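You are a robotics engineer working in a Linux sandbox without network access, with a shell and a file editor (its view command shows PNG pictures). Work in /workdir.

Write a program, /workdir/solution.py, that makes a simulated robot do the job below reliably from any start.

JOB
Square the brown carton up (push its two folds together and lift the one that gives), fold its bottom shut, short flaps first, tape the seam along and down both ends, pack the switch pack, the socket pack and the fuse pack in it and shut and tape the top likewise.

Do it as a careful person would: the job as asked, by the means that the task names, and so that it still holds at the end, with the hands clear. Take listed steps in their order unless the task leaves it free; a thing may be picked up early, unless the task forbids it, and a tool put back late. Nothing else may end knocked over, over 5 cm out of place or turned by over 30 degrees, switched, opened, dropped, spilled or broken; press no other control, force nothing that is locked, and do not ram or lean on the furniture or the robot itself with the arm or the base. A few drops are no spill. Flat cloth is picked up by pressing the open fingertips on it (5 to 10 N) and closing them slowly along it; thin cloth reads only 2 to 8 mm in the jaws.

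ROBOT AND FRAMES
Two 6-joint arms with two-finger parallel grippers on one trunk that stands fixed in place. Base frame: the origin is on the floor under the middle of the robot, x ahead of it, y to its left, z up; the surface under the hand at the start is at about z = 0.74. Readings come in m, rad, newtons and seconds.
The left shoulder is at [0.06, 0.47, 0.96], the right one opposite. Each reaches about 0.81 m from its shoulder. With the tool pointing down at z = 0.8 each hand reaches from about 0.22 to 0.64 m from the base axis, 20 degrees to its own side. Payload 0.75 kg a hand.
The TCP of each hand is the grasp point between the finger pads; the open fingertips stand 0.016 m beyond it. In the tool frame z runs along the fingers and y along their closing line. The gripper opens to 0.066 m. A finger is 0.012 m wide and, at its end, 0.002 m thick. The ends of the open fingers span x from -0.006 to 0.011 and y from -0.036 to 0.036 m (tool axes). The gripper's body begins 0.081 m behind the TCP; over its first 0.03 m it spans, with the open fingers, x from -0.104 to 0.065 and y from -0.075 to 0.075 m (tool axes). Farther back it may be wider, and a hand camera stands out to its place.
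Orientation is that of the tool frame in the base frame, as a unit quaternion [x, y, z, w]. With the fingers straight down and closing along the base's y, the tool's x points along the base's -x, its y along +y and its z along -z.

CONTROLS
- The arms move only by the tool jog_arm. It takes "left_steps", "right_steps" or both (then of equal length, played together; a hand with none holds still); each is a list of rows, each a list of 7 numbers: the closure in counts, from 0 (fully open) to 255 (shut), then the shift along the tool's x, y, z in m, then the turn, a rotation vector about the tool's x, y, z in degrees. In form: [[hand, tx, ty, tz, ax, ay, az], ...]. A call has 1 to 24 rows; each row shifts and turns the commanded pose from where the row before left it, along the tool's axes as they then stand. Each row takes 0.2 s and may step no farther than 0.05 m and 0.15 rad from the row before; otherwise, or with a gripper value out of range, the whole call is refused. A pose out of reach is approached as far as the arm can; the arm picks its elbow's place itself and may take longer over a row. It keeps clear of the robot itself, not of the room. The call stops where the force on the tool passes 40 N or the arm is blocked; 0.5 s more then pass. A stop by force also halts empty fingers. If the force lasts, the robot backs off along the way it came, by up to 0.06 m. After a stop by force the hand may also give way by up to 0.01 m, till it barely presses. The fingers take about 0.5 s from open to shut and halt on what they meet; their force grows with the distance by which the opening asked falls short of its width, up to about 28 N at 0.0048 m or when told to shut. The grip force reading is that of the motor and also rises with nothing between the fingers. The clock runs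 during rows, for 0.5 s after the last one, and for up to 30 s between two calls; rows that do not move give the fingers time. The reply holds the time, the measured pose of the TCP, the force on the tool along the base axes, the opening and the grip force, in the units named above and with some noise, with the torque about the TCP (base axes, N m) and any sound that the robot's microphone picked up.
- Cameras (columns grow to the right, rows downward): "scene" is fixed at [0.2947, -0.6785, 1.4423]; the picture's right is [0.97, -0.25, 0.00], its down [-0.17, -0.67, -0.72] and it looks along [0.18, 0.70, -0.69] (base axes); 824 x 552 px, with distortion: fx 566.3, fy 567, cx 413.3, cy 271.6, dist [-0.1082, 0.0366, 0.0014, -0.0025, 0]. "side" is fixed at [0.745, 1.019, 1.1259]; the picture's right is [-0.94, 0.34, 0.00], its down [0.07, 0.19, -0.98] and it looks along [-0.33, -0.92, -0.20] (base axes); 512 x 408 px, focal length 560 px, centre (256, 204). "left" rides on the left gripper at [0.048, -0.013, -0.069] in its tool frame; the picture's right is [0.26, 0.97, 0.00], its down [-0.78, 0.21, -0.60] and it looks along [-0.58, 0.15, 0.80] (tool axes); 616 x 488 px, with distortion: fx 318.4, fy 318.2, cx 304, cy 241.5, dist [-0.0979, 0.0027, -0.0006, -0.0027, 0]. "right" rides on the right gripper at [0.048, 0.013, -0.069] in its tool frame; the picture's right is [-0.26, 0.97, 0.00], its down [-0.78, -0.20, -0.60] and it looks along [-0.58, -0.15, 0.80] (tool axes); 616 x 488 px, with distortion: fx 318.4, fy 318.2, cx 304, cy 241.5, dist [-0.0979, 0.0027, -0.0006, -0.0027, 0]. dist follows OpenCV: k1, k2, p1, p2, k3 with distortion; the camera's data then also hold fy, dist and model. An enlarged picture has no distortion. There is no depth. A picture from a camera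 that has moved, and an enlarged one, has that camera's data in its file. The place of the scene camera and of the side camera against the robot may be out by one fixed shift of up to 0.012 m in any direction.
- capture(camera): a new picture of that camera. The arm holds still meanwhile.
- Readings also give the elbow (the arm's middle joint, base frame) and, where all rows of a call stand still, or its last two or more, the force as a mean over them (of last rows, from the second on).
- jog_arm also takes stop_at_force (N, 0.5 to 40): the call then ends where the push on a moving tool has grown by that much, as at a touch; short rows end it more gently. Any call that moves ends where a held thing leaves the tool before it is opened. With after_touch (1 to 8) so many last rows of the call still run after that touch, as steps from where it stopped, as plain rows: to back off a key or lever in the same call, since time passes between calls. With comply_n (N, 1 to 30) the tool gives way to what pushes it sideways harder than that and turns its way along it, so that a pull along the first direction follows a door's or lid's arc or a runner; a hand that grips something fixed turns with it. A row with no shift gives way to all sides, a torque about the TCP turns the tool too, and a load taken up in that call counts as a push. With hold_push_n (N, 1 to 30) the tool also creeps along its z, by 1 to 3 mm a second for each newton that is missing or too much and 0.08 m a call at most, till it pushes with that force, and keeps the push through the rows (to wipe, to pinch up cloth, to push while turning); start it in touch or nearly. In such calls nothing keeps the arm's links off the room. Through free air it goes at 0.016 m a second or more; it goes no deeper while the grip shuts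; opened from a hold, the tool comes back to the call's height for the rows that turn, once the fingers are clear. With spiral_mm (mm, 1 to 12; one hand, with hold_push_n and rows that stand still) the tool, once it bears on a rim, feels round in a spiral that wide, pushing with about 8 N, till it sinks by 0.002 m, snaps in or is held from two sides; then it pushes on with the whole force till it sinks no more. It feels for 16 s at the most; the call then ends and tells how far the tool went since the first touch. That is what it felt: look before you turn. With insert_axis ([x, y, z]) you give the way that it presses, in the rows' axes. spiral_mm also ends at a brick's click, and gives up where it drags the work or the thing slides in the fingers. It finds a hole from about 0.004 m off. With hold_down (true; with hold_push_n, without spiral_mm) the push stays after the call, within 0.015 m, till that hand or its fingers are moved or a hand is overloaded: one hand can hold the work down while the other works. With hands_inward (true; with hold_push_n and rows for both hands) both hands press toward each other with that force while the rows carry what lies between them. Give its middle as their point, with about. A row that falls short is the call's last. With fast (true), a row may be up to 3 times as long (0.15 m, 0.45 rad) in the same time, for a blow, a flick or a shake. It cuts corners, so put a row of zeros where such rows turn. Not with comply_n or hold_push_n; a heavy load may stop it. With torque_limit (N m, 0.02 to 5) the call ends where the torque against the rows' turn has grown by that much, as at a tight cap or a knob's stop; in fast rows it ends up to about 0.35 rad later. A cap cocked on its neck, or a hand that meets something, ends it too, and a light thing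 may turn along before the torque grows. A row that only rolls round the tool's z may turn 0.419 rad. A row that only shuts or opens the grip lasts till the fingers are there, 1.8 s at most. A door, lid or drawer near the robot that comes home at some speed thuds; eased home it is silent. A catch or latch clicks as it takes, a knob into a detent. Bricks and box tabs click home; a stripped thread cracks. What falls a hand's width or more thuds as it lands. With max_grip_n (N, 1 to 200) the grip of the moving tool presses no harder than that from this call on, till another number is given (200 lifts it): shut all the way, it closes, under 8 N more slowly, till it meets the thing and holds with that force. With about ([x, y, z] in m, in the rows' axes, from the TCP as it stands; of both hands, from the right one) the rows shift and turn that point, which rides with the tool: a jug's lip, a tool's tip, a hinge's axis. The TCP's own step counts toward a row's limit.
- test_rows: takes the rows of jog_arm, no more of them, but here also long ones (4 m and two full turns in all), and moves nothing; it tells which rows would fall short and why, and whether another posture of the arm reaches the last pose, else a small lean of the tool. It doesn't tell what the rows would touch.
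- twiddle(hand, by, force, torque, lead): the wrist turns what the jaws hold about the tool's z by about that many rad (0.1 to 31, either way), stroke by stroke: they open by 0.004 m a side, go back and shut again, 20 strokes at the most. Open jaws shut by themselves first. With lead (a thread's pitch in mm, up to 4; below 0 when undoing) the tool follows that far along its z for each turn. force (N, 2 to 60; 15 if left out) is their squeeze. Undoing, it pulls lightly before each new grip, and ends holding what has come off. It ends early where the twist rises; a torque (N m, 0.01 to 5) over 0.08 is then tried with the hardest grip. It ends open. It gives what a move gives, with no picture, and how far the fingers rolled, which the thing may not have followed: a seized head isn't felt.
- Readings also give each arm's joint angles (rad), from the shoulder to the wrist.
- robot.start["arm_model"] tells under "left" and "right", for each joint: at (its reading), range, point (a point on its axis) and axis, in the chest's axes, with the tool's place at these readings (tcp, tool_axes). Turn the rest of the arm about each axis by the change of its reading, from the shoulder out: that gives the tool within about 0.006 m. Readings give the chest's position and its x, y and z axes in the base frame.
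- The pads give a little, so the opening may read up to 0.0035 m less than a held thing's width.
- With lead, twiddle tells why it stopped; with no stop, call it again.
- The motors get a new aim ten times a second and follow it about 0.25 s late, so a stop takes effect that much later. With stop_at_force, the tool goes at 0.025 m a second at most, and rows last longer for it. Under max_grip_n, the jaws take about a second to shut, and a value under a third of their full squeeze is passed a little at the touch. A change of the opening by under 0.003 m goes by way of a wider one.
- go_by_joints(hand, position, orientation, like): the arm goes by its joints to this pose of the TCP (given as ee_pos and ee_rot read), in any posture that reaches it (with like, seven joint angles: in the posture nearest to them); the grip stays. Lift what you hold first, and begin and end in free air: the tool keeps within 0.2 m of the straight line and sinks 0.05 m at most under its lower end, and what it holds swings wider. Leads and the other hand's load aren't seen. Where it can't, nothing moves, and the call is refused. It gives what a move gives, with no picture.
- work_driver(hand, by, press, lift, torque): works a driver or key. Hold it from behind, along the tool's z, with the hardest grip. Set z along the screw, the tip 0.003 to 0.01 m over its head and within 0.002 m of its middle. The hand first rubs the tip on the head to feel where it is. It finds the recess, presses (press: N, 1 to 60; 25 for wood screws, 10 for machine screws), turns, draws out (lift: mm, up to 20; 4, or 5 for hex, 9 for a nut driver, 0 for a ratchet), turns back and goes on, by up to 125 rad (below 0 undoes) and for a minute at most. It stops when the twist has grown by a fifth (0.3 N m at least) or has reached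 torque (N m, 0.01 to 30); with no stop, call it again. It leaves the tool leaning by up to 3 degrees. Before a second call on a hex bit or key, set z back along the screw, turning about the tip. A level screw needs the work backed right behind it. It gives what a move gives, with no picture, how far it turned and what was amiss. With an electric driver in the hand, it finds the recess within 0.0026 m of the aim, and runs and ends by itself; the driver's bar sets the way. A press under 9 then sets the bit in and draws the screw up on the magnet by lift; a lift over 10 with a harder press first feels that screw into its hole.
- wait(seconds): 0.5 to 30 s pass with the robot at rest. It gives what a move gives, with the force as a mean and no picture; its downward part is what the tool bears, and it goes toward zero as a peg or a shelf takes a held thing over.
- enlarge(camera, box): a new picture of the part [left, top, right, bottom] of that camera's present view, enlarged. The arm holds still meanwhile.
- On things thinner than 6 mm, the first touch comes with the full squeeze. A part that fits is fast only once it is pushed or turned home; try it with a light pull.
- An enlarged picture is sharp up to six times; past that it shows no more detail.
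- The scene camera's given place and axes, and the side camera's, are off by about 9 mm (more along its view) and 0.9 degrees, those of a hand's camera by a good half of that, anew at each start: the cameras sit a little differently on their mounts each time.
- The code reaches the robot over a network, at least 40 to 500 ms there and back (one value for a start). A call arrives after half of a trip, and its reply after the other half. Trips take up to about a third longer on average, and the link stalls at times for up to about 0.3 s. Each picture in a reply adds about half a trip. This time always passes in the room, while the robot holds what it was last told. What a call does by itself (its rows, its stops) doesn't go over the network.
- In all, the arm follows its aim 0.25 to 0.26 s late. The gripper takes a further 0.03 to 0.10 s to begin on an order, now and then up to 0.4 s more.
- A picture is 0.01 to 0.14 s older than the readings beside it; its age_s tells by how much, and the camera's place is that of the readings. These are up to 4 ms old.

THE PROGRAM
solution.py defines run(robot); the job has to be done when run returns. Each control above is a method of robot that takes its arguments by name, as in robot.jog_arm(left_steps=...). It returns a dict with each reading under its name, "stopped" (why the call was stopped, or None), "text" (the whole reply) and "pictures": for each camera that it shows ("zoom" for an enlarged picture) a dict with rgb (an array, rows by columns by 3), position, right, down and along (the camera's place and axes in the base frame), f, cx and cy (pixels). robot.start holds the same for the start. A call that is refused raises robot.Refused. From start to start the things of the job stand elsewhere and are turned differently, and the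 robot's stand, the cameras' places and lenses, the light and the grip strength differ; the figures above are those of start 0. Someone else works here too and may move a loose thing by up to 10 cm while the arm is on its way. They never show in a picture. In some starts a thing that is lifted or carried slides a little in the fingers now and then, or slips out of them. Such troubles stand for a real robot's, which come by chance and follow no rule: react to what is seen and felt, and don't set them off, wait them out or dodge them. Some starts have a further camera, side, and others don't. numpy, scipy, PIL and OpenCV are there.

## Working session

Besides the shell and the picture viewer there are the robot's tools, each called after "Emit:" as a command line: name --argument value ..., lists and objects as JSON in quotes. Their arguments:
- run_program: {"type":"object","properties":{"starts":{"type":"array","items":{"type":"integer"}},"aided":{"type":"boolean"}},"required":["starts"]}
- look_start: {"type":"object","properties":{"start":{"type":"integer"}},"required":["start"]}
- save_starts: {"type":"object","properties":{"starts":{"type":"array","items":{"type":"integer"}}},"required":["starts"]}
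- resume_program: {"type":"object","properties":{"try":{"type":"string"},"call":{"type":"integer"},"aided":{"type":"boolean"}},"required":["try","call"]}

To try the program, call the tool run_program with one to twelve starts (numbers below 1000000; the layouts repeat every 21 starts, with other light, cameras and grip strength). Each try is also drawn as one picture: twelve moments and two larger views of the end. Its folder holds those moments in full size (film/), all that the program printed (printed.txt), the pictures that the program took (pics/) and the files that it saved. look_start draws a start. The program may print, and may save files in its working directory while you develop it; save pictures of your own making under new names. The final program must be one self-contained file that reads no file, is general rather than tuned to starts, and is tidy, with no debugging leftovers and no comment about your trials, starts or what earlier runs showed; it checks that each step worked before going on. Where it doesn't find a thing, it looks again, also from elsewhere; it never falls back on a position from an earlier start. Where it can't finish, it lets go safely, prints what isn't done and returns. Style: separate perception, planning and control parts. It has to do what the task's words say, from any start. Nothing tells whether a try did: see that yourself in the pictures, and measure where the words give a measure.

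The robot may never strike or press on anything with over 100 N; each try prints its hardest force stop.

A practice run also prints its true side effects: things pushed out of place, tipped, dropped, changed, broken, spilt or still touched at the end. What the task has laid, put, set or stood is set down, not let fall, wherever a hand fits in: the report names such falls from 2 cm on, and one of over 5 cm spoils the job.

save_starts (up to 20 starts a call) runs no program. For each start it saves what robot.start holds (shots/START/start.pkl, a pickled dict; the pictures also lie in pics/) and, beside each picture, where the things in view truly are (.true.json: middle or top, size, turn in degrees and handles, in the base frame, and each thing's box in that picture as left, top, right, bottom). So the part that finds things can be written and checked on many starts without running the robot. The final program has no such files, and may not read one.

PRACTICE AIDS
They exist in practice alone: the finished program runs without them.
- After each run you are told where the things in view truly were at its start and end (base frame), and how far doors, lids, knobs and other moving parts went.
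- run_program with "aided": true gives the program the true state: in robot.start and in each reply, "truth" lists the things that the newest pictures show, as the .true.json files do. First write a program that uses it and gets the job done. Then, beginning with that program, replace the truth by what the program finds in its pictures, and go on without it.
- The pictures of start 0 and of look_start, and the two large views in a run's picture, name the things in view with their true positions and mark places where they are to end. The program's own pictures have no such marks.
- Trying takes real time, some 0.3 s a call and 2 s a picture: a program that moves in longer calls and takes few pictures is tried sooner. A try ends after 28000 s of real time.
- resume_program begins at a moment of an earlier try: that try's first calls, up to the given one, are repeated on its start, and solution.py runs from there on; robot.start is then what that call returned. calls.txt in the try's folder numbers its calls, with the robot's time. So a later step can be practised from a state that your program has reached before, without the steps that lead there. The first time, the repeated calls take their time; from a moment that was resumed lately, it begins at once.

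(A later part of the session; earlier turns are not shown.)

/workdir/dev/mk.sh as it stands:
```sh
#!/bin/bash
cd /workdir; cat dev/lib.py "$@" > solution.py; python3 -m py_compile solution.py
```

Emit:
resume_program --try "068_start16" --call 478 --aided true

```text
start 16: the program ran to its end; ended at 1349 s after 85 calls; force stops 0; side effects: none; picture: runs/072_start16/film.png
truly, at the start (base frame, m): brown carton middle [0.307, -0.133, 0.742], turned -85.0 degrees; switch pack middle [0.241, 0.068, 0.757], turned 128.0 degrees; brown carton inside top [0.262, -0.137, 0.818], turned -85.0 degrees; socket pack middle [0.392, 0.076, 0.759], turned -18.0 degrees; fuse pack middle [0.602, -0.17, 0.757], turned 92.0 degrees; brown carton back top flap middle [0.408, -0.275, 0.751], turned to 0.0 degrees (shut 90.0, open 0.0); brown carton right top flap middle [0.408, -0.31, 0.744], turned to -0.0 degrees (shut 90.0, open 0.0); brown carton left top flap middle [0.388, -0.091, 0.748], turned to 0.0 degrees (shut 90.0, open 0.0); brown carton left wall middle [0.303, -0.098, 0.748], turned to 2.0 degrees (shut 90.0, open 0.0); brown carton back wall middle [0.32, -0.283, 0.751], turned to 178.0 degrees (shut 90.0, open 0.0); brown carton right wall middle [0.323, -0.318, 0.744], turned to 2.0 degrees (shut 90.0, open 0.0); red tape gun middle [0.443, -0.465, 0.769], turned 16.0 degrees; brown carton front top flap middle [0.395, -0.125, 0.742], turned to 0.0 degrees (shut 90.0, open 0.0); brown carton left bottom flap middle [0.219, -0.106, 0.748], turned to 0.0 degrees (shut 90.0, open 0.0); brown carton back bottom flap middle [0.231, -0.291, 0.751], turned to 0.0 degrees (shut 90.0, open 0.0); brown carton right bottom flap middle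 [0.238, -0.325, 0.744], turned to -0.0 degrees (shut 90.0, open 0.0)
truly, at the end (base frame, m): brown carton middle [0.423, -0.035, 0.792], turned -47.0 degrees; red tape gun middle [0.466, -0.474, 0.769], turned 16.0 degrees; brown carton front top flap middle [0.4, -0.055, 0.866], turned to 52.7 degrees (shut 90.0, open 0.0); brown carton right top flap middle [0.417, -0.144, 0.84], turned to 88.6 degrees (shut 90.0, open 0.0); brown carton back top flap middle [0.335, -0.122, 0.867], turned to 51.7 degrees (shut 90.0, open 0.0); brown carton right wall middle [0.444, -0.171, 0.792], turned to 87.8 degrees (shut 90.0, open 0.0); brown carton left top flap middle [0.319, -0.033, 0.84], turned to 88.7 degrees (shut 90.0, open 0.0); brown carton back wall middle [0.313, -0.143, 0.792], turned to 92.2 degrees (shut 90.0, open 0.0); brown carton left wall middle [0.292, -0.006, 0.792], turned to 87.8 degrees (shut 90.0, open 0.0); lime face plate middle [0.58, -0.805, 0.754], turned -90.0 degrees; plate rest middle [0.58, -0.805, 0.746], turned -90.0 degrees; carton leaflet middle [0.774, -0.155, 0.873], turned -90.0 degrees
truly, parts that move: brown carton back top flap turns from 90 (shut) to 0 (open) degrees: 0 at the start, 0 to 51.7 on the way, 51.7 at the end; brown carton right top flap turns from 90 (shut) to 0 (open) degrees: -0 at the start, -0 to 88.6 on the way, 88.6 at the end; brown carton left top flap turns from 90 (shut) to 0 (open) degrees: 0 at the start, 0 to 88.7 on the way, 88.7 at the end; brown carton left wall turns from 90 (shut) to 0 (open) degrees: 2 at the start, 2 to 87.8 on the way, 87.8 at the end; brown carton back wall turns from 90 (shut) to 0 (open) degrees: 178 at the start, 92.2 to 178 on the way, 92.2 at the end; brown carton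 right wall turns from 90 (shut) to 0 (open) degrees: 2 at the start, 2 to 87.8 on the way, 87.8 at the end; brown carton front top flap turns from 90 (shut) to 0 (open) degrees: 0 at the start, 0 to 52.7 on the way, 52.7 at the end; brown carton left bottom flap turns from 90 (shut) to 0 (open) degrees: 0 at the start, 0 to 0 on the way, 0 at the end
== 11 tape the top @479 1s (368 -89 792) y-47 h90 u-0 c92 (89 89 52 53)
[-0.183 -0.155  2.625  1.796  0.227  0.991]
grip d-0 t0 (46 -2 2) w22.0 | 40 d4 t3 (46 -0 2) w21.8 | 120 d3 t3 (46 -0 2) w21.8 | 180 d3 t3 (44 -1 1) w21.8 | 25 d3 t4 (45 -0 1) w21.8
grip d-0 t0 (46 -0 2) w21.5 | 40 d1 t0 (46 -1 2) w21.5 | 120 d1 t1 (46 -1 2) w21.5 | 180 d1 t1 (45 -0 2) w21.5 | 25 d1 t1 (45 -1 2) w21.5
grip d-0 t0 (45 -0 2) w21.5 | 40 d-0 t0 (46 -1 2) w21.5 | 120 d-0 t0 (45 0 2) w21.5 | 180 d-0 t0 (45 0 2) w21.5 | 25 d-0 t0 (45 -1 2) w21.5
grip d-0 t0 (45 -1 1) w21.6 | 40 d1 t1 (45 -1 2) w21.6 | 120 d1 t1 (45 -0 2) w21.6 | 180 d1 t1 (44 -1 2) w21.6 | 25 d1 t1 (44 -1 2) w21.6
grip d-0 t0 (46 -1 2) w21.6 | 40 d-0 t0 (46 -0 3) w21.6 | 120 d-0 t0 (46 -1 3) w21.6 | 180 d1 t0 (46 -1 3) w21.6 | 25 d-0 t0 (46 -1 3) w21.6
grip d-0 t0 (45 -2 2) w21.7 | 40 d1 t1 (46 -1 3) w21.7 | 120 d1 t1 (46 -1 2) w21.7 | 180 d1 t1 (46 -0 3) w21.7 | 25 d1 t1 (45 -0 2) w21.7
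grip d-0 t0 (46 -2 1) w21.7 | 40 d-0 t1 (46 -1 2) w21.7 | 120 d1 t1 (46 -1 2) w21.7 | 180 d-0 t0 (45 -0 2) w21.7 | 25 d1 t1 (46 -1 1) w21.7
end @563 (368 -89 792) y-47 h90 u0 c92 (89 89 52 53)
```

```bash
cd /workdir && ls src dev && wc -l src/*.py && cat src/mk.sh dev/go.sh
```

```text
dev:
aid.py
an1.py
an2.py
an3.py
cal3.py
cal4.py
calba.py
calba2.py
calfit.py
calmod.py
d1.py
dbg.py
design.py
e1.py
e10.py
e11.py
e12.py
e13.py
e14.py
e15.py
e16.py
e17.py
e18.py
e19.py
e2.py
e20.py
e21.py
e22.py
e23.py
e24.py
e25.py
e26.py
e27.py
e28.py
e29.py
e3.py
e30.py
e31.py
e32.py
e33.py
e34.py
e35.py
e36.py
e37.py
e38.py
e39.py
e4.py
e5.py
e6.py
e7.py
e8.py
e9.py
ed.py
ev.py
go.sh
grid.py
gunview.py
h1.py
h2.py
h3.py
h4.py
lay.py
lay2.py
lib.py
mall.sh
mk.sh
mock.py
mont.py
off.py
rl.sh
roller.py
s1.py
slides.py
st.py
t1.py
t2.py
t3.py
t4.py
tab.py
vis.py
x1.py
x2.py
x3.py

src:
mk.sh
p1_geometry.py
p2_things.py
p3_control.py
p4_planning.py
p5_moves.py
p6_views.py
p7_fitting.py
p8_eyes.py
p9_job.py
   308 src/p1_geometry.py
   193 src/p2_things.py
   139 src/p3_control.py
   266 src/p4_planning.py
   455 src/p5_moves.py
   178 src/p6_views.py
   177 src/p7_fitting.py
   229 src/p8_eyes.py
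   547 src/p9_job.py
  2492 total
#!/bin/sh
# mk.sh [dev files...]: build solution.py from the parts, with optional development files appended
cd /workdir && cat src/p[1-9]_*.py "$@" > solution.py && python3 -m py_compile solution.py
#!/bin/sh
# go.sh [run K] [NAME=value ...]: build with the shim, optionally resuming at step K of a run
cd /workdir; python3 - "$@" <<'P'
import sys,base64,zlib,pickle,glob
a=[x for x in sys.argv[1:] if '=' not in x]; o=''
if a:
    d=glob.glob(f'runs/{a[0]}*')[0]; b=open(f'{d}/state{a[1]}.pkl','rb').read(); o+='RESUME=%r\n'%base64.b64encode(zlib.compress(b)); print('resume',d,'call',pickle.loads(b)['n'])
o+=''.join(x+'\n' for x in sys.argv[1:] if '=' in x)
open('/tmp/opts.py','w').write(o)
P
src/mk.sh dev/aid.py $X /tmp/opts.py
```

```bash
cd /workdir && cat src/p9_job.py
```

```text
# ======================================================================================
# The job
# ======================================================================================

CLAMPING, PRESSING, DRAGGING, HOLDING = 6, 6, 9, 12    # newtons
CREASING = 8                                     # seconds that a crease is held for it to set


def stage(plans, index, shifts=None):
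    """The poses of one stage for each hand."""
    return {hand: [(point + (shifts or {}).get(hand, 0), tool) for point, tool in plan.stages[index]]
            for hand, plan in plans.items()}


def unbroken(sounds):
    """How often the tape rips off its roll before it snaps."""
    return list(itertools.takewhile(lambda sound: sound != "snap", sounds)).count("rip")


class Job:
    """The steps of the job. Each looks before it acts, checks its result and tries again if need be."""

    def __init__(self, robot):
        self.scene, self.control = Scene(), Control(robot)
        self.arms, self.planner = self.control.arms, Planner(self.control, self.scene)
        self.mover = Mover(self.control, self.planner)
        self.eyes = Eyes(self.control, self.mover, self.scene)
        self.work = WORK
        self.way_off = None                      # by which the left hand leaves the carton, while it holds it
        self.set_down = None                     # lays down what a hand holds, if one does

    def steps(self):
        return [("look the table over", self.eyes.survey),
                ("square the carton up", self.square),
                ("stand the carton bottom up", lambda: self.turn_over(-90)),
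                ("fold the bottom shut", self.fold_bottom),
                ("tape the bottom", self.tape),
                ("stand the carton on its bottom", lambda: self.turn_over(180)),
                ("open the top flaps wide", self.splay),
                *[(f"pack the {name}", lambda name=name: self.pack(name)) for name in PACK_SIZES],
                ("fold the top shut", self.fold_top),
                ("tape the top", self.tape)]

    # ---------------------------------------------------------------- shared parts

    def best(self, hand, plans, without=(), touch=(), opening=OPEN, least=-0.004):
        """The best of the plans that leave room, or None."""
        ranked = self.planner.rank(hand, plans, self.scene.boxes(without), opening, touch)
        return next((plan for plan in ranked if plan.room > least), None)

    def both(self, make, without, touch, openings, least=-0.004):
        """The best plans for the two hands together."""
        self.control.opening.update(zip(HANDS, openings))
        boxes = self.scene.boxes(without)
        return self.planner.pair({hand: self.planner.rank(hand, make(self.arms[hand]), boxes, touch=touch)
                                  for hand in HANDS}, least)

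    def beside(self, hand, plans, sweep):
        """The plan for holding the carton that best keeps clear of the other arm's postures."""
        def merit(plan):
            apart = min(self.planner.clearance(hand, plan.path, [], touch=("table",), partner=q).min() for q in sweep)
            return plan.score + 3 * min(apart / 0.03, 1)

        plans = self.planner.rank(hand, plans, self.scene.boxes(("carton upper",)), touch=("carton", *PACK_SIZES))
        if not plans:
            raise Failure(f"the {hand} hand cannot hold the carton")
        return max(plans, key=merit)

    def begin(self, plans):
        self.mover.reach_both({hand: plan.path[0] for hand, plan in plans.items()})

    def begin_alone(self, hand, plan, allowed=None):
        """Bring a hand to the start of its plan, with the other one out of the plan's way."""
        partner = self.control.aim[other(hand)]
        if self.planner.clearance(hand, plan.path, [], touch=("table",), partner=partner).min() < 0.02:
            self.mover.park(other(hand))
        self.mover.reach(hand, plan.path[0], allowed)

    # ---------------------------------------------------------------- making room

    def slide(self, hand, plan):
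        self.control.opening[hand] = plan.label
        self.begin_alone(hand, plan)
        (start, _), (end, tool) = plan.stages[1] + plan.stages[2]
        self.mover.follow({hand: [(start + 0.006 * Z, plan.stages[1][0][1])]}, 0.015)
        self.mover.follow({hand: plan.stages[1]}, 0.003, 2, push={hand: -DRAGGING * Z})
        way = (end - start) / max(np.linalg.norm(end - start), 0.01)
        self.mover.follow({hand: plan.stages[2]}, 0.008, 2, push={hand: DRAGGING * (0.35 * way - Z)})
        self.mover.follow({hand: plan.stages[3]}, 0.008)

    def slides(self, pack, zone):
        """Ways to slide a pack to a better place, the best first: the hand, its plan and the pack there."""
        places, badness = pack_places(self.scene, pack, zone, self.work, self.arms["left"].shoulder)
        moves = places - places[0]
        cost = badness + 0.1 * np.linalg.norm(moves[:, :2], axis=1) + np.abs(moves[:, 2]) / 9000
        cost[~moves.any(1) | (badness > max(0.7 * badness[0], badness[0] - 0.015))] = np.inf
        reached = np.array([stretch(places, self.arms[hand].shoulder) < 0.03 for hand in HANDS])
        cost = np.where(reached & reached[:, :1], cost, np.inf)
        for _ in range(40):
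            side, index = np.unravel_index(cost.argmin(), cost.shape)
            if np.isinf(cost[side, index]):
                return
            plans = sliding_plans(places[0], places[index], pack.size[2] * Z, pack.size)
            plan = self.best(HANDS[side], plans, touch=(pack.name,), least=0.002)
            if plan is not None:
                yield HANDS[side], plan, Pack(pack.name, *places[index], pack.size)
            cost[side, (np.abs(places - places[index]) < (0.035, 0.035, 40)).all(1)] = np.inf

    def slide_pack(self, name, zone, suits=lambda pack: True):
        """Slide a pack to a better place, one that suits if there is any. Returns whether it could."""
        chosen = None
        for option in itertools.islice(self.slides(self.scene.packs[name], zone), 6):
            if suits(option[2]):
                chosen = option
                break
            chosen = chosen or option
        if chosen:
            hand, plan, goal = chosen
            self.slide(hand, plan)
            self.eyes.find_pack(goal, hand)
        return bool(chosen)

    def clear(self, zone, gather=False):
        """Slide the packs out of a zone and, if asked, into the left hand's reach."""
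        slides = dict.fromkeys(self.scene.packs, 3)
        while True:
            far = {name: stretch(pack.centre, self.arms["left"].shoulder) for name, pack in self.scene.packs.items()}
            relay = [RELAY] if gather and max(far.values()) > 0.03 else []
            zones = {name: zone + (relay if far[name] < 0 else []) for name in sorted(far, key=far.get, reverse=True)}
            astray = [name for name in zones if pack_gap(self.scene.packs[name], zones[name]) < 0 or gather and far[name] > 0]
            moved = next((name for name in astray if slides[name] and self.slide_pack(name, zones[name])), None)
            if moved is None:
                return
            slides[moved] -= 1

    def make_room(self):
        """Slide the packs and the flat carton till the hands have room at both folds."""
        for _ in range(4):
            flat, goal = self.scene.carton, squaring_place(self.scene, self.arms["left"].shoulder)
            halfway = replace(flat, x=(flat.x + goal.x) / 2, y=(flat.y + goal.y) / 2, yaw=(flat.yaw + goal.yaw) / 2)
            self.clear(squaring_zone(goal) + [halfway.ground()] + work_zone(self.work), gather=True)
            if np.linalg.norm(goal.centre - flat.centre) < 0.005 and goal.yaw == flat.yaw:
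                return
            plans = sliding_plans((flat.x, flat.y, flat.yaw), (goal.x, goal.y, goal.yaw), vec(-0.04, 0, 0.0125), (1, 1))
            options = [(plan, hand) for hand in HANDS if (plan := self.best(hand, plans, touch=("carton", "table")))]
            if not options:
                return
            plan, hand = max(options, key=lambda option: option[0].score)
            self.slide(hand, plan)
            self.eyes.find_carton(goal, [flat])

    # ---------------------------------------------------------------- squaring and turning

    def square(self):
        self.work = work_place(self.scene)
        for force, wider in ((22, 0), (25, 0.003), (25, -0.003), (28, 0), (28, 0.005), (28, -0.005), (28, 0.002)):
            if self.scene.carton.corner < 10:
                self.make_room()
            before = self.scene.carton
            opened = self.push_folds(force if before.corner < 10 else 6, wider)
            likely = [before, with_corner(before, 55)]
            carton = self.eyes.find_carton(with_corner(before, 92, SQUARING_SLIDE * (before.corner < 10)) if opened else before,
                                           likely)
            if abs(carton.corner - 90) < 9:
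                return
        raise Failure("the carton does not stay square")

    def push_folds(self, force, wider):
        """Open the carton past square and hold it there. Returns whether it gave."""
        control, mover, carton = self.control, self.mover, self.scene.carton
        plans = self.both(lambda arm: squaring_plans(arm, carton), ("carton",), ("table",),
                          (SQUARING_OPENINGS["left"], SQUARING_OPENINGS["right"] + wider), -0.005)
        left_down = {"left": -4 * Z}
        down = {**left_down, "right": -4 * Z * (carton.corner < 10)}
        above, beside, touching, seated = ({hand: [plan.stages[index][k]] for hand, plan in plans.items()}
                                           for index, k in ((1, 0), (1, 1), (2, 0), (2, 1)))

        def span():
            return np.linalg.norm(control.pose("left")[0] - control.pose("right")[0])

        self.begin(plans)
        mover.follow(above, 0.015)
        mover.follow(beside, 0.003)
        stopped = (mover.follow(touching, 0.002, squeeze=3) or mover.follow(seated, hold=2, push=down, squeeze=4)
                   or mover.follow(seated, hold=3, push=down, squeeze=force))
        flat = span()
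        stopped = (stopped or mover.follow(stage(plans, 3), 0.003, push=left_down, squeeze=force)
                   or mover.follow(stage(plans, 4), 0.005, push=left_down, squeeze=min(force, 10)))
        if stopped or carton.corner < 10 and flat - span() < 0.005:
            mover.follow(above, 0.005)
            mover.follow(stage(plans, 0), 0.015)
            return False
        if not mover.follow(stage(plans, 5), 0.005, squeeze=4):
            mover.follow(stage(plans, 6), 0.006)
        mover.shift("left", 0.1 * Z - 0.04 * carton.axes[:, 0])
        for _ in range(6):
            if control.shortfall("right")[2] < -0.005 or mover.shift("right", -0.008 * Z, 0.004):
                break
        control.wait(CREASING)
        mover.shift("right", 0.13 * Z + 0.06 * carton.axes[:, 0], 0.01)
        return True

    def turn_over(self, roll):
        """Roll the carton about its length between both hands and set it down at the work place."""
        self.clear(work_zone(self.work))
        carton = self.scene.carton
        flaps = (carton.lower, carton.upper) if roll == 180 else (carton.upper, carton.lower)
        goal = replace(self.work, upper=flaps[0], lower=flaps[1], corner=90 if roll == 180 else carton.corner)
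        self.carry(carton, goal, {roll, -roll} if roll == 180 else {roll})
        self.eyes.find_carton(goal)
        self.set_straight()

    def set_straight(self):
        """Bring the standing carton back to the work place if it has got off it."""
        for _ in range(2):
            carton = self.scene.carton
            goal = replace(carton, x=self.work.x, y=self.work.y, yaw=self.work.yaw)
            if is_near(carton, goal, 0.025, 8):
                return
            self.carry(carton, goal, {0})
            self.eyes.find_carton(goal, [carton])

    def carry(self, carton, goal, rolls):
        options = []
        for roll in rolls:
            try:
                options.append(self.both(lambda arm: turning_plans(arm, carton, goal, roll), ("carton",), (),
                                         (0, OPEN), -0.008))
            except Failure:
                continue
        if not options:
            raise Failure("the hands cannot turn the carton over")
        plans, follow = max(options, key=lambda both: sum(plan.score for plan in both.values())), self.mover.follow
        self.begin(plans)
        follow(stage(plans, 1))
        follow(stage(plans, 2), 0.004)
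        follow(stage(plans, 2), hold=4, squeeze=CLAMPING)
        follow(stage(plans, 3), 0.02, squeeze=CLAMPING)
        follow(stage(plans, 4), 0.006, squeeze=CLAMPING)
        self.scene.carton = goal
        follow(stage(plans, 5), 0.005)
        follow(stage(plans, 6))

    # ---------------------------------------------------------------- flaps

    def push_flaps(self, plans):
        """Swing the flaps from the hands' places above them. Returns the plans that got through."""
        self.mover.follow(stage(plans, 1), 0.012)
        if self.mover.insist(stage(plans, 2)):
            return plans
        self.mover.follow({hand: plan.stages[1] + plan.stages[0] for hand, plan in plans.items()}, 0.015)
        return {}

    def push_together(self, plans):
        self.begin(plans)
        return self.push_flaps(plans)

    def push_in_turn(self, plans):
        """The right hand holds its short flap down till the far long flap lies on it, and then folds the near one."""
        follow, carton = self.mover.follow, self.scene.carton
        hold = self.beside("right", pressing_plans(self.arms["right"], carton), plans["left"].path)
        self.begin({"left": plans["left"], "right": hold})
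        follow({"right": hold.stages[1] + hold.stages[2]}, 0.008)
        follow({"right": hold.stages[3]}, push={"right": -PRESSING * Z})
        through = self.push_flaps({"left": plans["left"]})
        follow({"right": hold.stages[4]}, 0.012)
        if through:
            self.mover.shift("left", 0 * Z, hold=3, push={"left": -PRESSING * Z})
            self.scene.carton = replace(carton, upper=(90, 90, carton.upper[2], 90))
            if self.mover.try_reach("right", plans["right"].path[0]):
                self.control.settle("right")
                through |= self.push_flaps({"right": plans["right"]})
        return through

    def swing(self, long, goal, rest, hold=CREASING, in_turn=False):
        """Swing the short or the long flaps to an angle and see where they come to rest."""
        carton, sides = self.scene.carton, (2, 3) if long else (0, 1)
        plans = self.both(lambda arm: flap_plans(arm, carton, long, goal), [f"carton upper flap {k}" for k in sides],
                          ("carton", *PACK_SIZES), (0, 0), -0.012)
        through = self.push_in_turn(plans) if in_turn else self.push_together(plans)
        if through:
            self.control.wait(hold)
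            self.mover.follow(stage(through, 3), 0.015)
        upper = [rest if k in sides else max(angle, 86) if long and goal > 0 else angle
                 for k, angle in enumerate(carton.upper)]
        return self.eyes.find_carton(replace(carton, upper=tuple(upper)), [carton]).upper

    def fold_bottom(self):
        for _ in range(4):
            flaps = self.swing(False, 158, 88)
            if min(flaps[:2]) > 76 and min(self.swing(True, 94, 53, 5)[2:]) > 40:
                return
        raise Failure("the bottom flaps do not stay folded")

    def splay(self):
        for long, goal, rest, enough in ((False, -105, -60, -45), (True, -34, -18, -11)):
            for _ in range(2):
                if max(self.swing(long, goal, rest, 6)[2 * long:2 * long + 2]) < enough:
                    break

    def fold_top(self):
        """The packs keep the short flaps from being creased, so they are held till a long one lies on them."""
        for _ in range(4):
            if min(self.scene.carton.upper[:2]) < 45:
                self.swing(False, 104, 60)
            if self.scene.carton.upper[3] < 20:
                self.tuck()
            if self.scene.carton.upper[3] >= 8 and min(self.swing(True, 94, 53, 5, in_turn=True)[2:]) > 35:
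                return
        raise Failure("the top flaps do not stay folded")

    def tuck(self):
        carton, follow = self.scene.carton, self.mover.follow
        plans = self.both(lambda arm: tucking_plans(arm, carton), [f"carton upper flap {k}" for k in (0, 1, 3)],
                          ("carton", *PACK_SIZES), (0, OPEN), -0.015)
        self.begin(plans)
        follow(stage(plans, 1), 0.012)
        follow(stage(plans, 2), 0.006)
        for pose, (_, opening) in zip(plans["right"].stages[3], TUCKING):
            self.control.opening["right"] = opening
            follow({"right": [pose]}, 0.005, push={"right": -PRESSING * Z})
        self.control.wait(CREASING)
        self.control.opening["right"] = OPEN
        follow(stage(plans, 4), 0.012)
        self.eyes.find_carton(replace(carton, upper=(84, 82, carton.upper[2], 24)), [carton])

    # ---------------------------------------------------------------- packing

    def packing_plans(self, pack):
        """The best grip for which the left hand can both pick the pack up and put it in, with its plan."""
        best, slots = None, pack_slots(self.scene, pack)
        for grip, cost in pack_grips(pack):
            pick = self.best("left", [picking_plan(pack, grip)], (pack.name,), ("table",), least=0)
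            place = pick and self.placing(pack, slots, grip)
            if place and (best is None or pick.score + place.score - cost > best[0]):
                best = pick.score + place.score - cost, grip, pick
        return best and best[1:]

    def placing(self, pack, slots, grip):
        plans = [placing_plan(self.scene.carton, slot, grip) for slot in slots]
        return self.best("left", plans, (pack.name,), (*PACK_SIZES, "table", "carton lower"), pack.size[1], -0.008)

    def pack(self, name):
        for _ in range(8):
            pack = self.eyes.find_pack(self.scene.packs[name], nearer_hand(self.arms, self.scene.packs[name].centre))
            if is_inside(self.scene.carton, pack):
                return
            found = self.packing_plans(pack)
            if found is None:
                if not self.slide_pack(name, [], self.packing_plans):
                    break
                continue
            try:
                self.put_in(pack, *found)
            except Slip:
                self.release("left")
        raise Failure(f"the {name} is not in the carton")

    def take_up(self, hand, plan, width, force):
        """Shut the hand on a thing. Returns whether it has it; if not, the hand has gone up again."""
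        self.control.grip(hand, 0, max_grip_n=force)
        if abs(self.control.width(hand) - width) < 0.005:
            return True
        self.control.grip(hand, OPEN)
        self.mover.follow({hand: plan.stages[0]})
        return False

    def release(self, hand):
        self.arms[hand].held, self.arms[hand].load, self.set_down = np.zeros((0, 4)), (0.0, np.zeros(3)), None
        self.control.grip(hand, OPEN)

    def lay_back(self, hand, plan, index, allowed=None):
        """Put what the hand holds back where the plan's stage of that index took it."""
        self.begin_alone(hand, replace(plan, path=plan.path[::-1]), allowed)
        (point, tool), = plan.stages[index]
        self.mover.follow({hand: [(point + 0.025 * Z, tool)]}, 0.015)
        self.mover.follow({hand: [(point, tool)]}, 0.005)
        self.release(hand)
        self.mover.follow({hand: plan.stages[0]}, 0.015)

    def put_in(self, pack, grip, pick):
        control, mover, scene, eyes = self.control, self.mover, self.scene, self.eyes
        control.opening["left"] = OPEN
        self.begin_alone("left", pick)
        mover.follow({"left": pick.stages[1]}, 0.008)
        if not self.take_up("left", pick, pack.size[1], 200):
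            return
        self.arms["left"].held, self.set_down = grip.spheres(pack.spheres()), lambda: self.lay_back("left", pick, 1)
        del scene.packs[pack.name]
        try:
            mover.follow({"left": pick.stages[2]}, 0.01)
            control.check_hold("left", pack.size[1])
            place = self.placing(pack, pack_slots(scene, pack), grip)
            self.begin_alone("left", place)
            control.check_hold("left", pack.size[1])
            views = eyes.look(["right"], scene.carton.at(0, 0, 0.1), 0.33, 35)
            body = [Box(pack.name, np.zeros(3), np.eye(3), np.array(pack.size) / 2)]
            grip = eyes.find_held("left", grip, body, pack.name, [*views, eyes.take("left")]) or grip
            eyes.find_carton(scene.carton, hands=["right"], views=views)
            slot = min(pack_slots(scene, pack), key=lambda own: abs(wrap(own.yaw - place.label.yaw)))
            place, pack = placing_plan(scene.carton, slot, grip), slot
            mover.follow({"left": place.stages[0] + place.stages[1]}, 0.008)
            mover.follow({"left": place.stages[2]}, 0.004)
        finally:
            scene.packs[pack.name] = pack
        self.release("left")
        mover.follow({"left": place.stages[3]}, 0.012)

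    # ---------------------------------------------------------------- taping

    def tape(self):
        """Run strips till one is whole, and leave the gun where it was taken from."""
        self.set_straight()
        home, taped, tracks = None, False, list(TRACKS)
        for _ in range(8):
            gun = self.eyes.find_gun()
            if (taped or not tracks) and is_near(gun, home, 0.03, 18):
                break
            plan = self.grasp_gun()
            home = home or self.scene.gun
            try:
                self.lift_gun(plan, home)
                while tracks and not taped:
                    taped = self.lay_tape(tracks[0])
                    tracks.pop(0)
                self.set_down()
            except Slip:
                self.release("right")
                self.scene.gun = home
        carton = self.eyes.find_carton(self.scene.carton, [replace(self.scene.carton, upper=(87, 87, 52, 52))])
        if not taped or min(carton.upper[2:]) < 70:
            raise Failure("the tape does not run over the whole seam")
        self.scene.carton = replace(carton, upper=SHUT_FLAPS)

    def gun_level(self, path):
        """Whether the gun never hangs with its upper side down on the path, which it would slip from."""
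        return (self.arms["right"].pose(path)[1] @ GUN_SLANT.T)[:, 2, 2].min() > -0.25

    def grasp_gun(self):
        for _ in range(4):
            plan = self.best("right", gun_plans(self.scene.gun), ("gun handle",), ("table",), least=-0.012)
            if plan is None:
                break
            self.control.opening["right"] = OPEN
            self.begin_alone("right", plan)
            self.mover.follow({"right": plan.stages[1]})
            self.mover.follow({"right": plan.stages[2]}, 0.008)
            if self.take_up("right", plan, HANDLE_WIDTH, 200):
                return plan
            self.eyes.find_gun()
        raise Failure("the tape gun cannot be picked up")

    def lift_gun(self, plan, home):
        def put_back():
            self.lay_back("right", back, 2, self.gun_level)
            self.scene.gun = home

        arm = self.arms["right"]
        back = self.best("right", gun_plans(home), ("gun",), ("table",), least=-0.012) or plan
        arm.held, arm.load = GUN_GRIP.spheres(GUN_SPHERES), (GUN_MASS, GUN_GRIP.in_tool(GUN_BALANCE))
        self.scene.gun, self.set_down = None, put_back
        self.mover.follow({"right": plan.stages[3]}, 0.012)
        self.control.check_hold("right", HANDLE_WIDTH)

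    def hold_carton(self, astride, gun_plan):
        """The left hand presses on the shut flaps, clear of the gun's way."""
        self.control.opening["left"] = OPEN if astride else 0
        sweep = self.planner.along({"right": [pose for poses in gun_plan.stages for pose in poses]}, 0.02)["right"]
        plan = self.beside("left", holding_plans(self.arms["left"], self.scene.carton, astride), sweep)
        self.mover.reach("left", plan.path[0])
        self.mover.follow({"left": plan.stages[1]}, 0.012)
        self.mover.follow({"left": plan.stages[1]}, hold=3, push={"left": -HOLDING * Z})
        self.way_off = plan.stages[2]

    def let_go_of_carton(self):
        if self.way_off:
            self.mover.follow({"left": self.way_off}, 0.01)
            self.mover.park("left")
        self.way_off = None

    def lay_tape(self, track):
        """Bring the gun to the seam, see how it sits and run a strip. Returns whether all of the strip took."""
        scene, eyes, views = self.scene, self.eyes, []
        plan = self.best("right", [taping_plan(scene.carton, GUN_GRIP)], ("carton", *PACK_SIZES), ("table",),
                         HANDLE_WIDTH, -0.02)
        if plan is None:
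            raise Failure("the gun cannot reach the seam")
        self.begin_alone("right", plan, self.gun_level)
        self.control.check_hold("right", HANDLE_WIDTH)
        for slope, bearing in ((25, 178), (45, 210)):
            views += eyes.look(["left"], scene.carton.at(0.12, 0, SHUT + 0.07), 0.36, slope,
                               side=heading(scene.carton.yaw + bearing))
        grip = eyes.find_held("right", GUN_GRIP, GUN_PARTS, "gun", views) or GUN_GRIP
        roller = Roller(self.mover, eyes.find_carton(scene.carton, hands=["left"], views=views), grip, track)
        self.hold_carton(True, taping_plan(scene.carton, grip, ("up", "held")))
        try:
            return self.run_strip(roller)
        except Snag:
            roller.lift_off()
            return False
        finally:
            self.let_go_of_carton()

    def run_strip(self, roller):
        """Up one end, along the seam and down the other end. Returns whether the tape ran all the way in one piece."""
        roller.roll(TAPING["beside"], step=0.015)
        if unbroken(roller.roll(TAPING["up"], X)[::-1]) < END_RIPS:
            raise Snag("the tape does not take")
        top = roller.climb(TAPING["over"]) + roller.roll(TAPING["on"] + TAPING["held"], Z)
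        if top.count("rip") < 2:
            raise Snag("the tape does not take")
        self.scene.carton = replace(self.scene.carton, upper=SHUT_FLAPS)
        self.let_go_of_carton()
        top += roller.roll(TAPING["along"], Z) + roller.roll(TAPING["last"])
        self.hold_carton(False, taping_plan(roller.carton, roller.grip, ("round", "down", "cut")))
        top += roller.roll(TAPING["round"])
        last = roller.descend(TAPING["down"])
        roller.roll(TAPING["cut"], step=0.006)
        return "snap" not in top and unbroken(last) >= END_RIPS - 1

    # ---------------------------------------------------------------- ending

    def withdraw(self):
        """Lay down what is held and take both hands clear."""
        try:
            if self.set_down is not None:
                self.set_down()
        finally:
            for hand in HANDS:
                self.mover.park(hand)


def run(robot):
    job = Job(robot)
    steps = job.steps()
    try:
        while steps:
            steps[0][1]()
            steps.pop(0)
    except (Failure, robot.Refused) as trouble:
        print(f"Stopped: {trouble}. Not done: {'; '.join(name for name, _ in steps)}.")
    try:
        job.withdraw()
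    except (Failure, robot.Refused) as trouble:
        print(f"The hands could not be cleared: {trouble}.")
```

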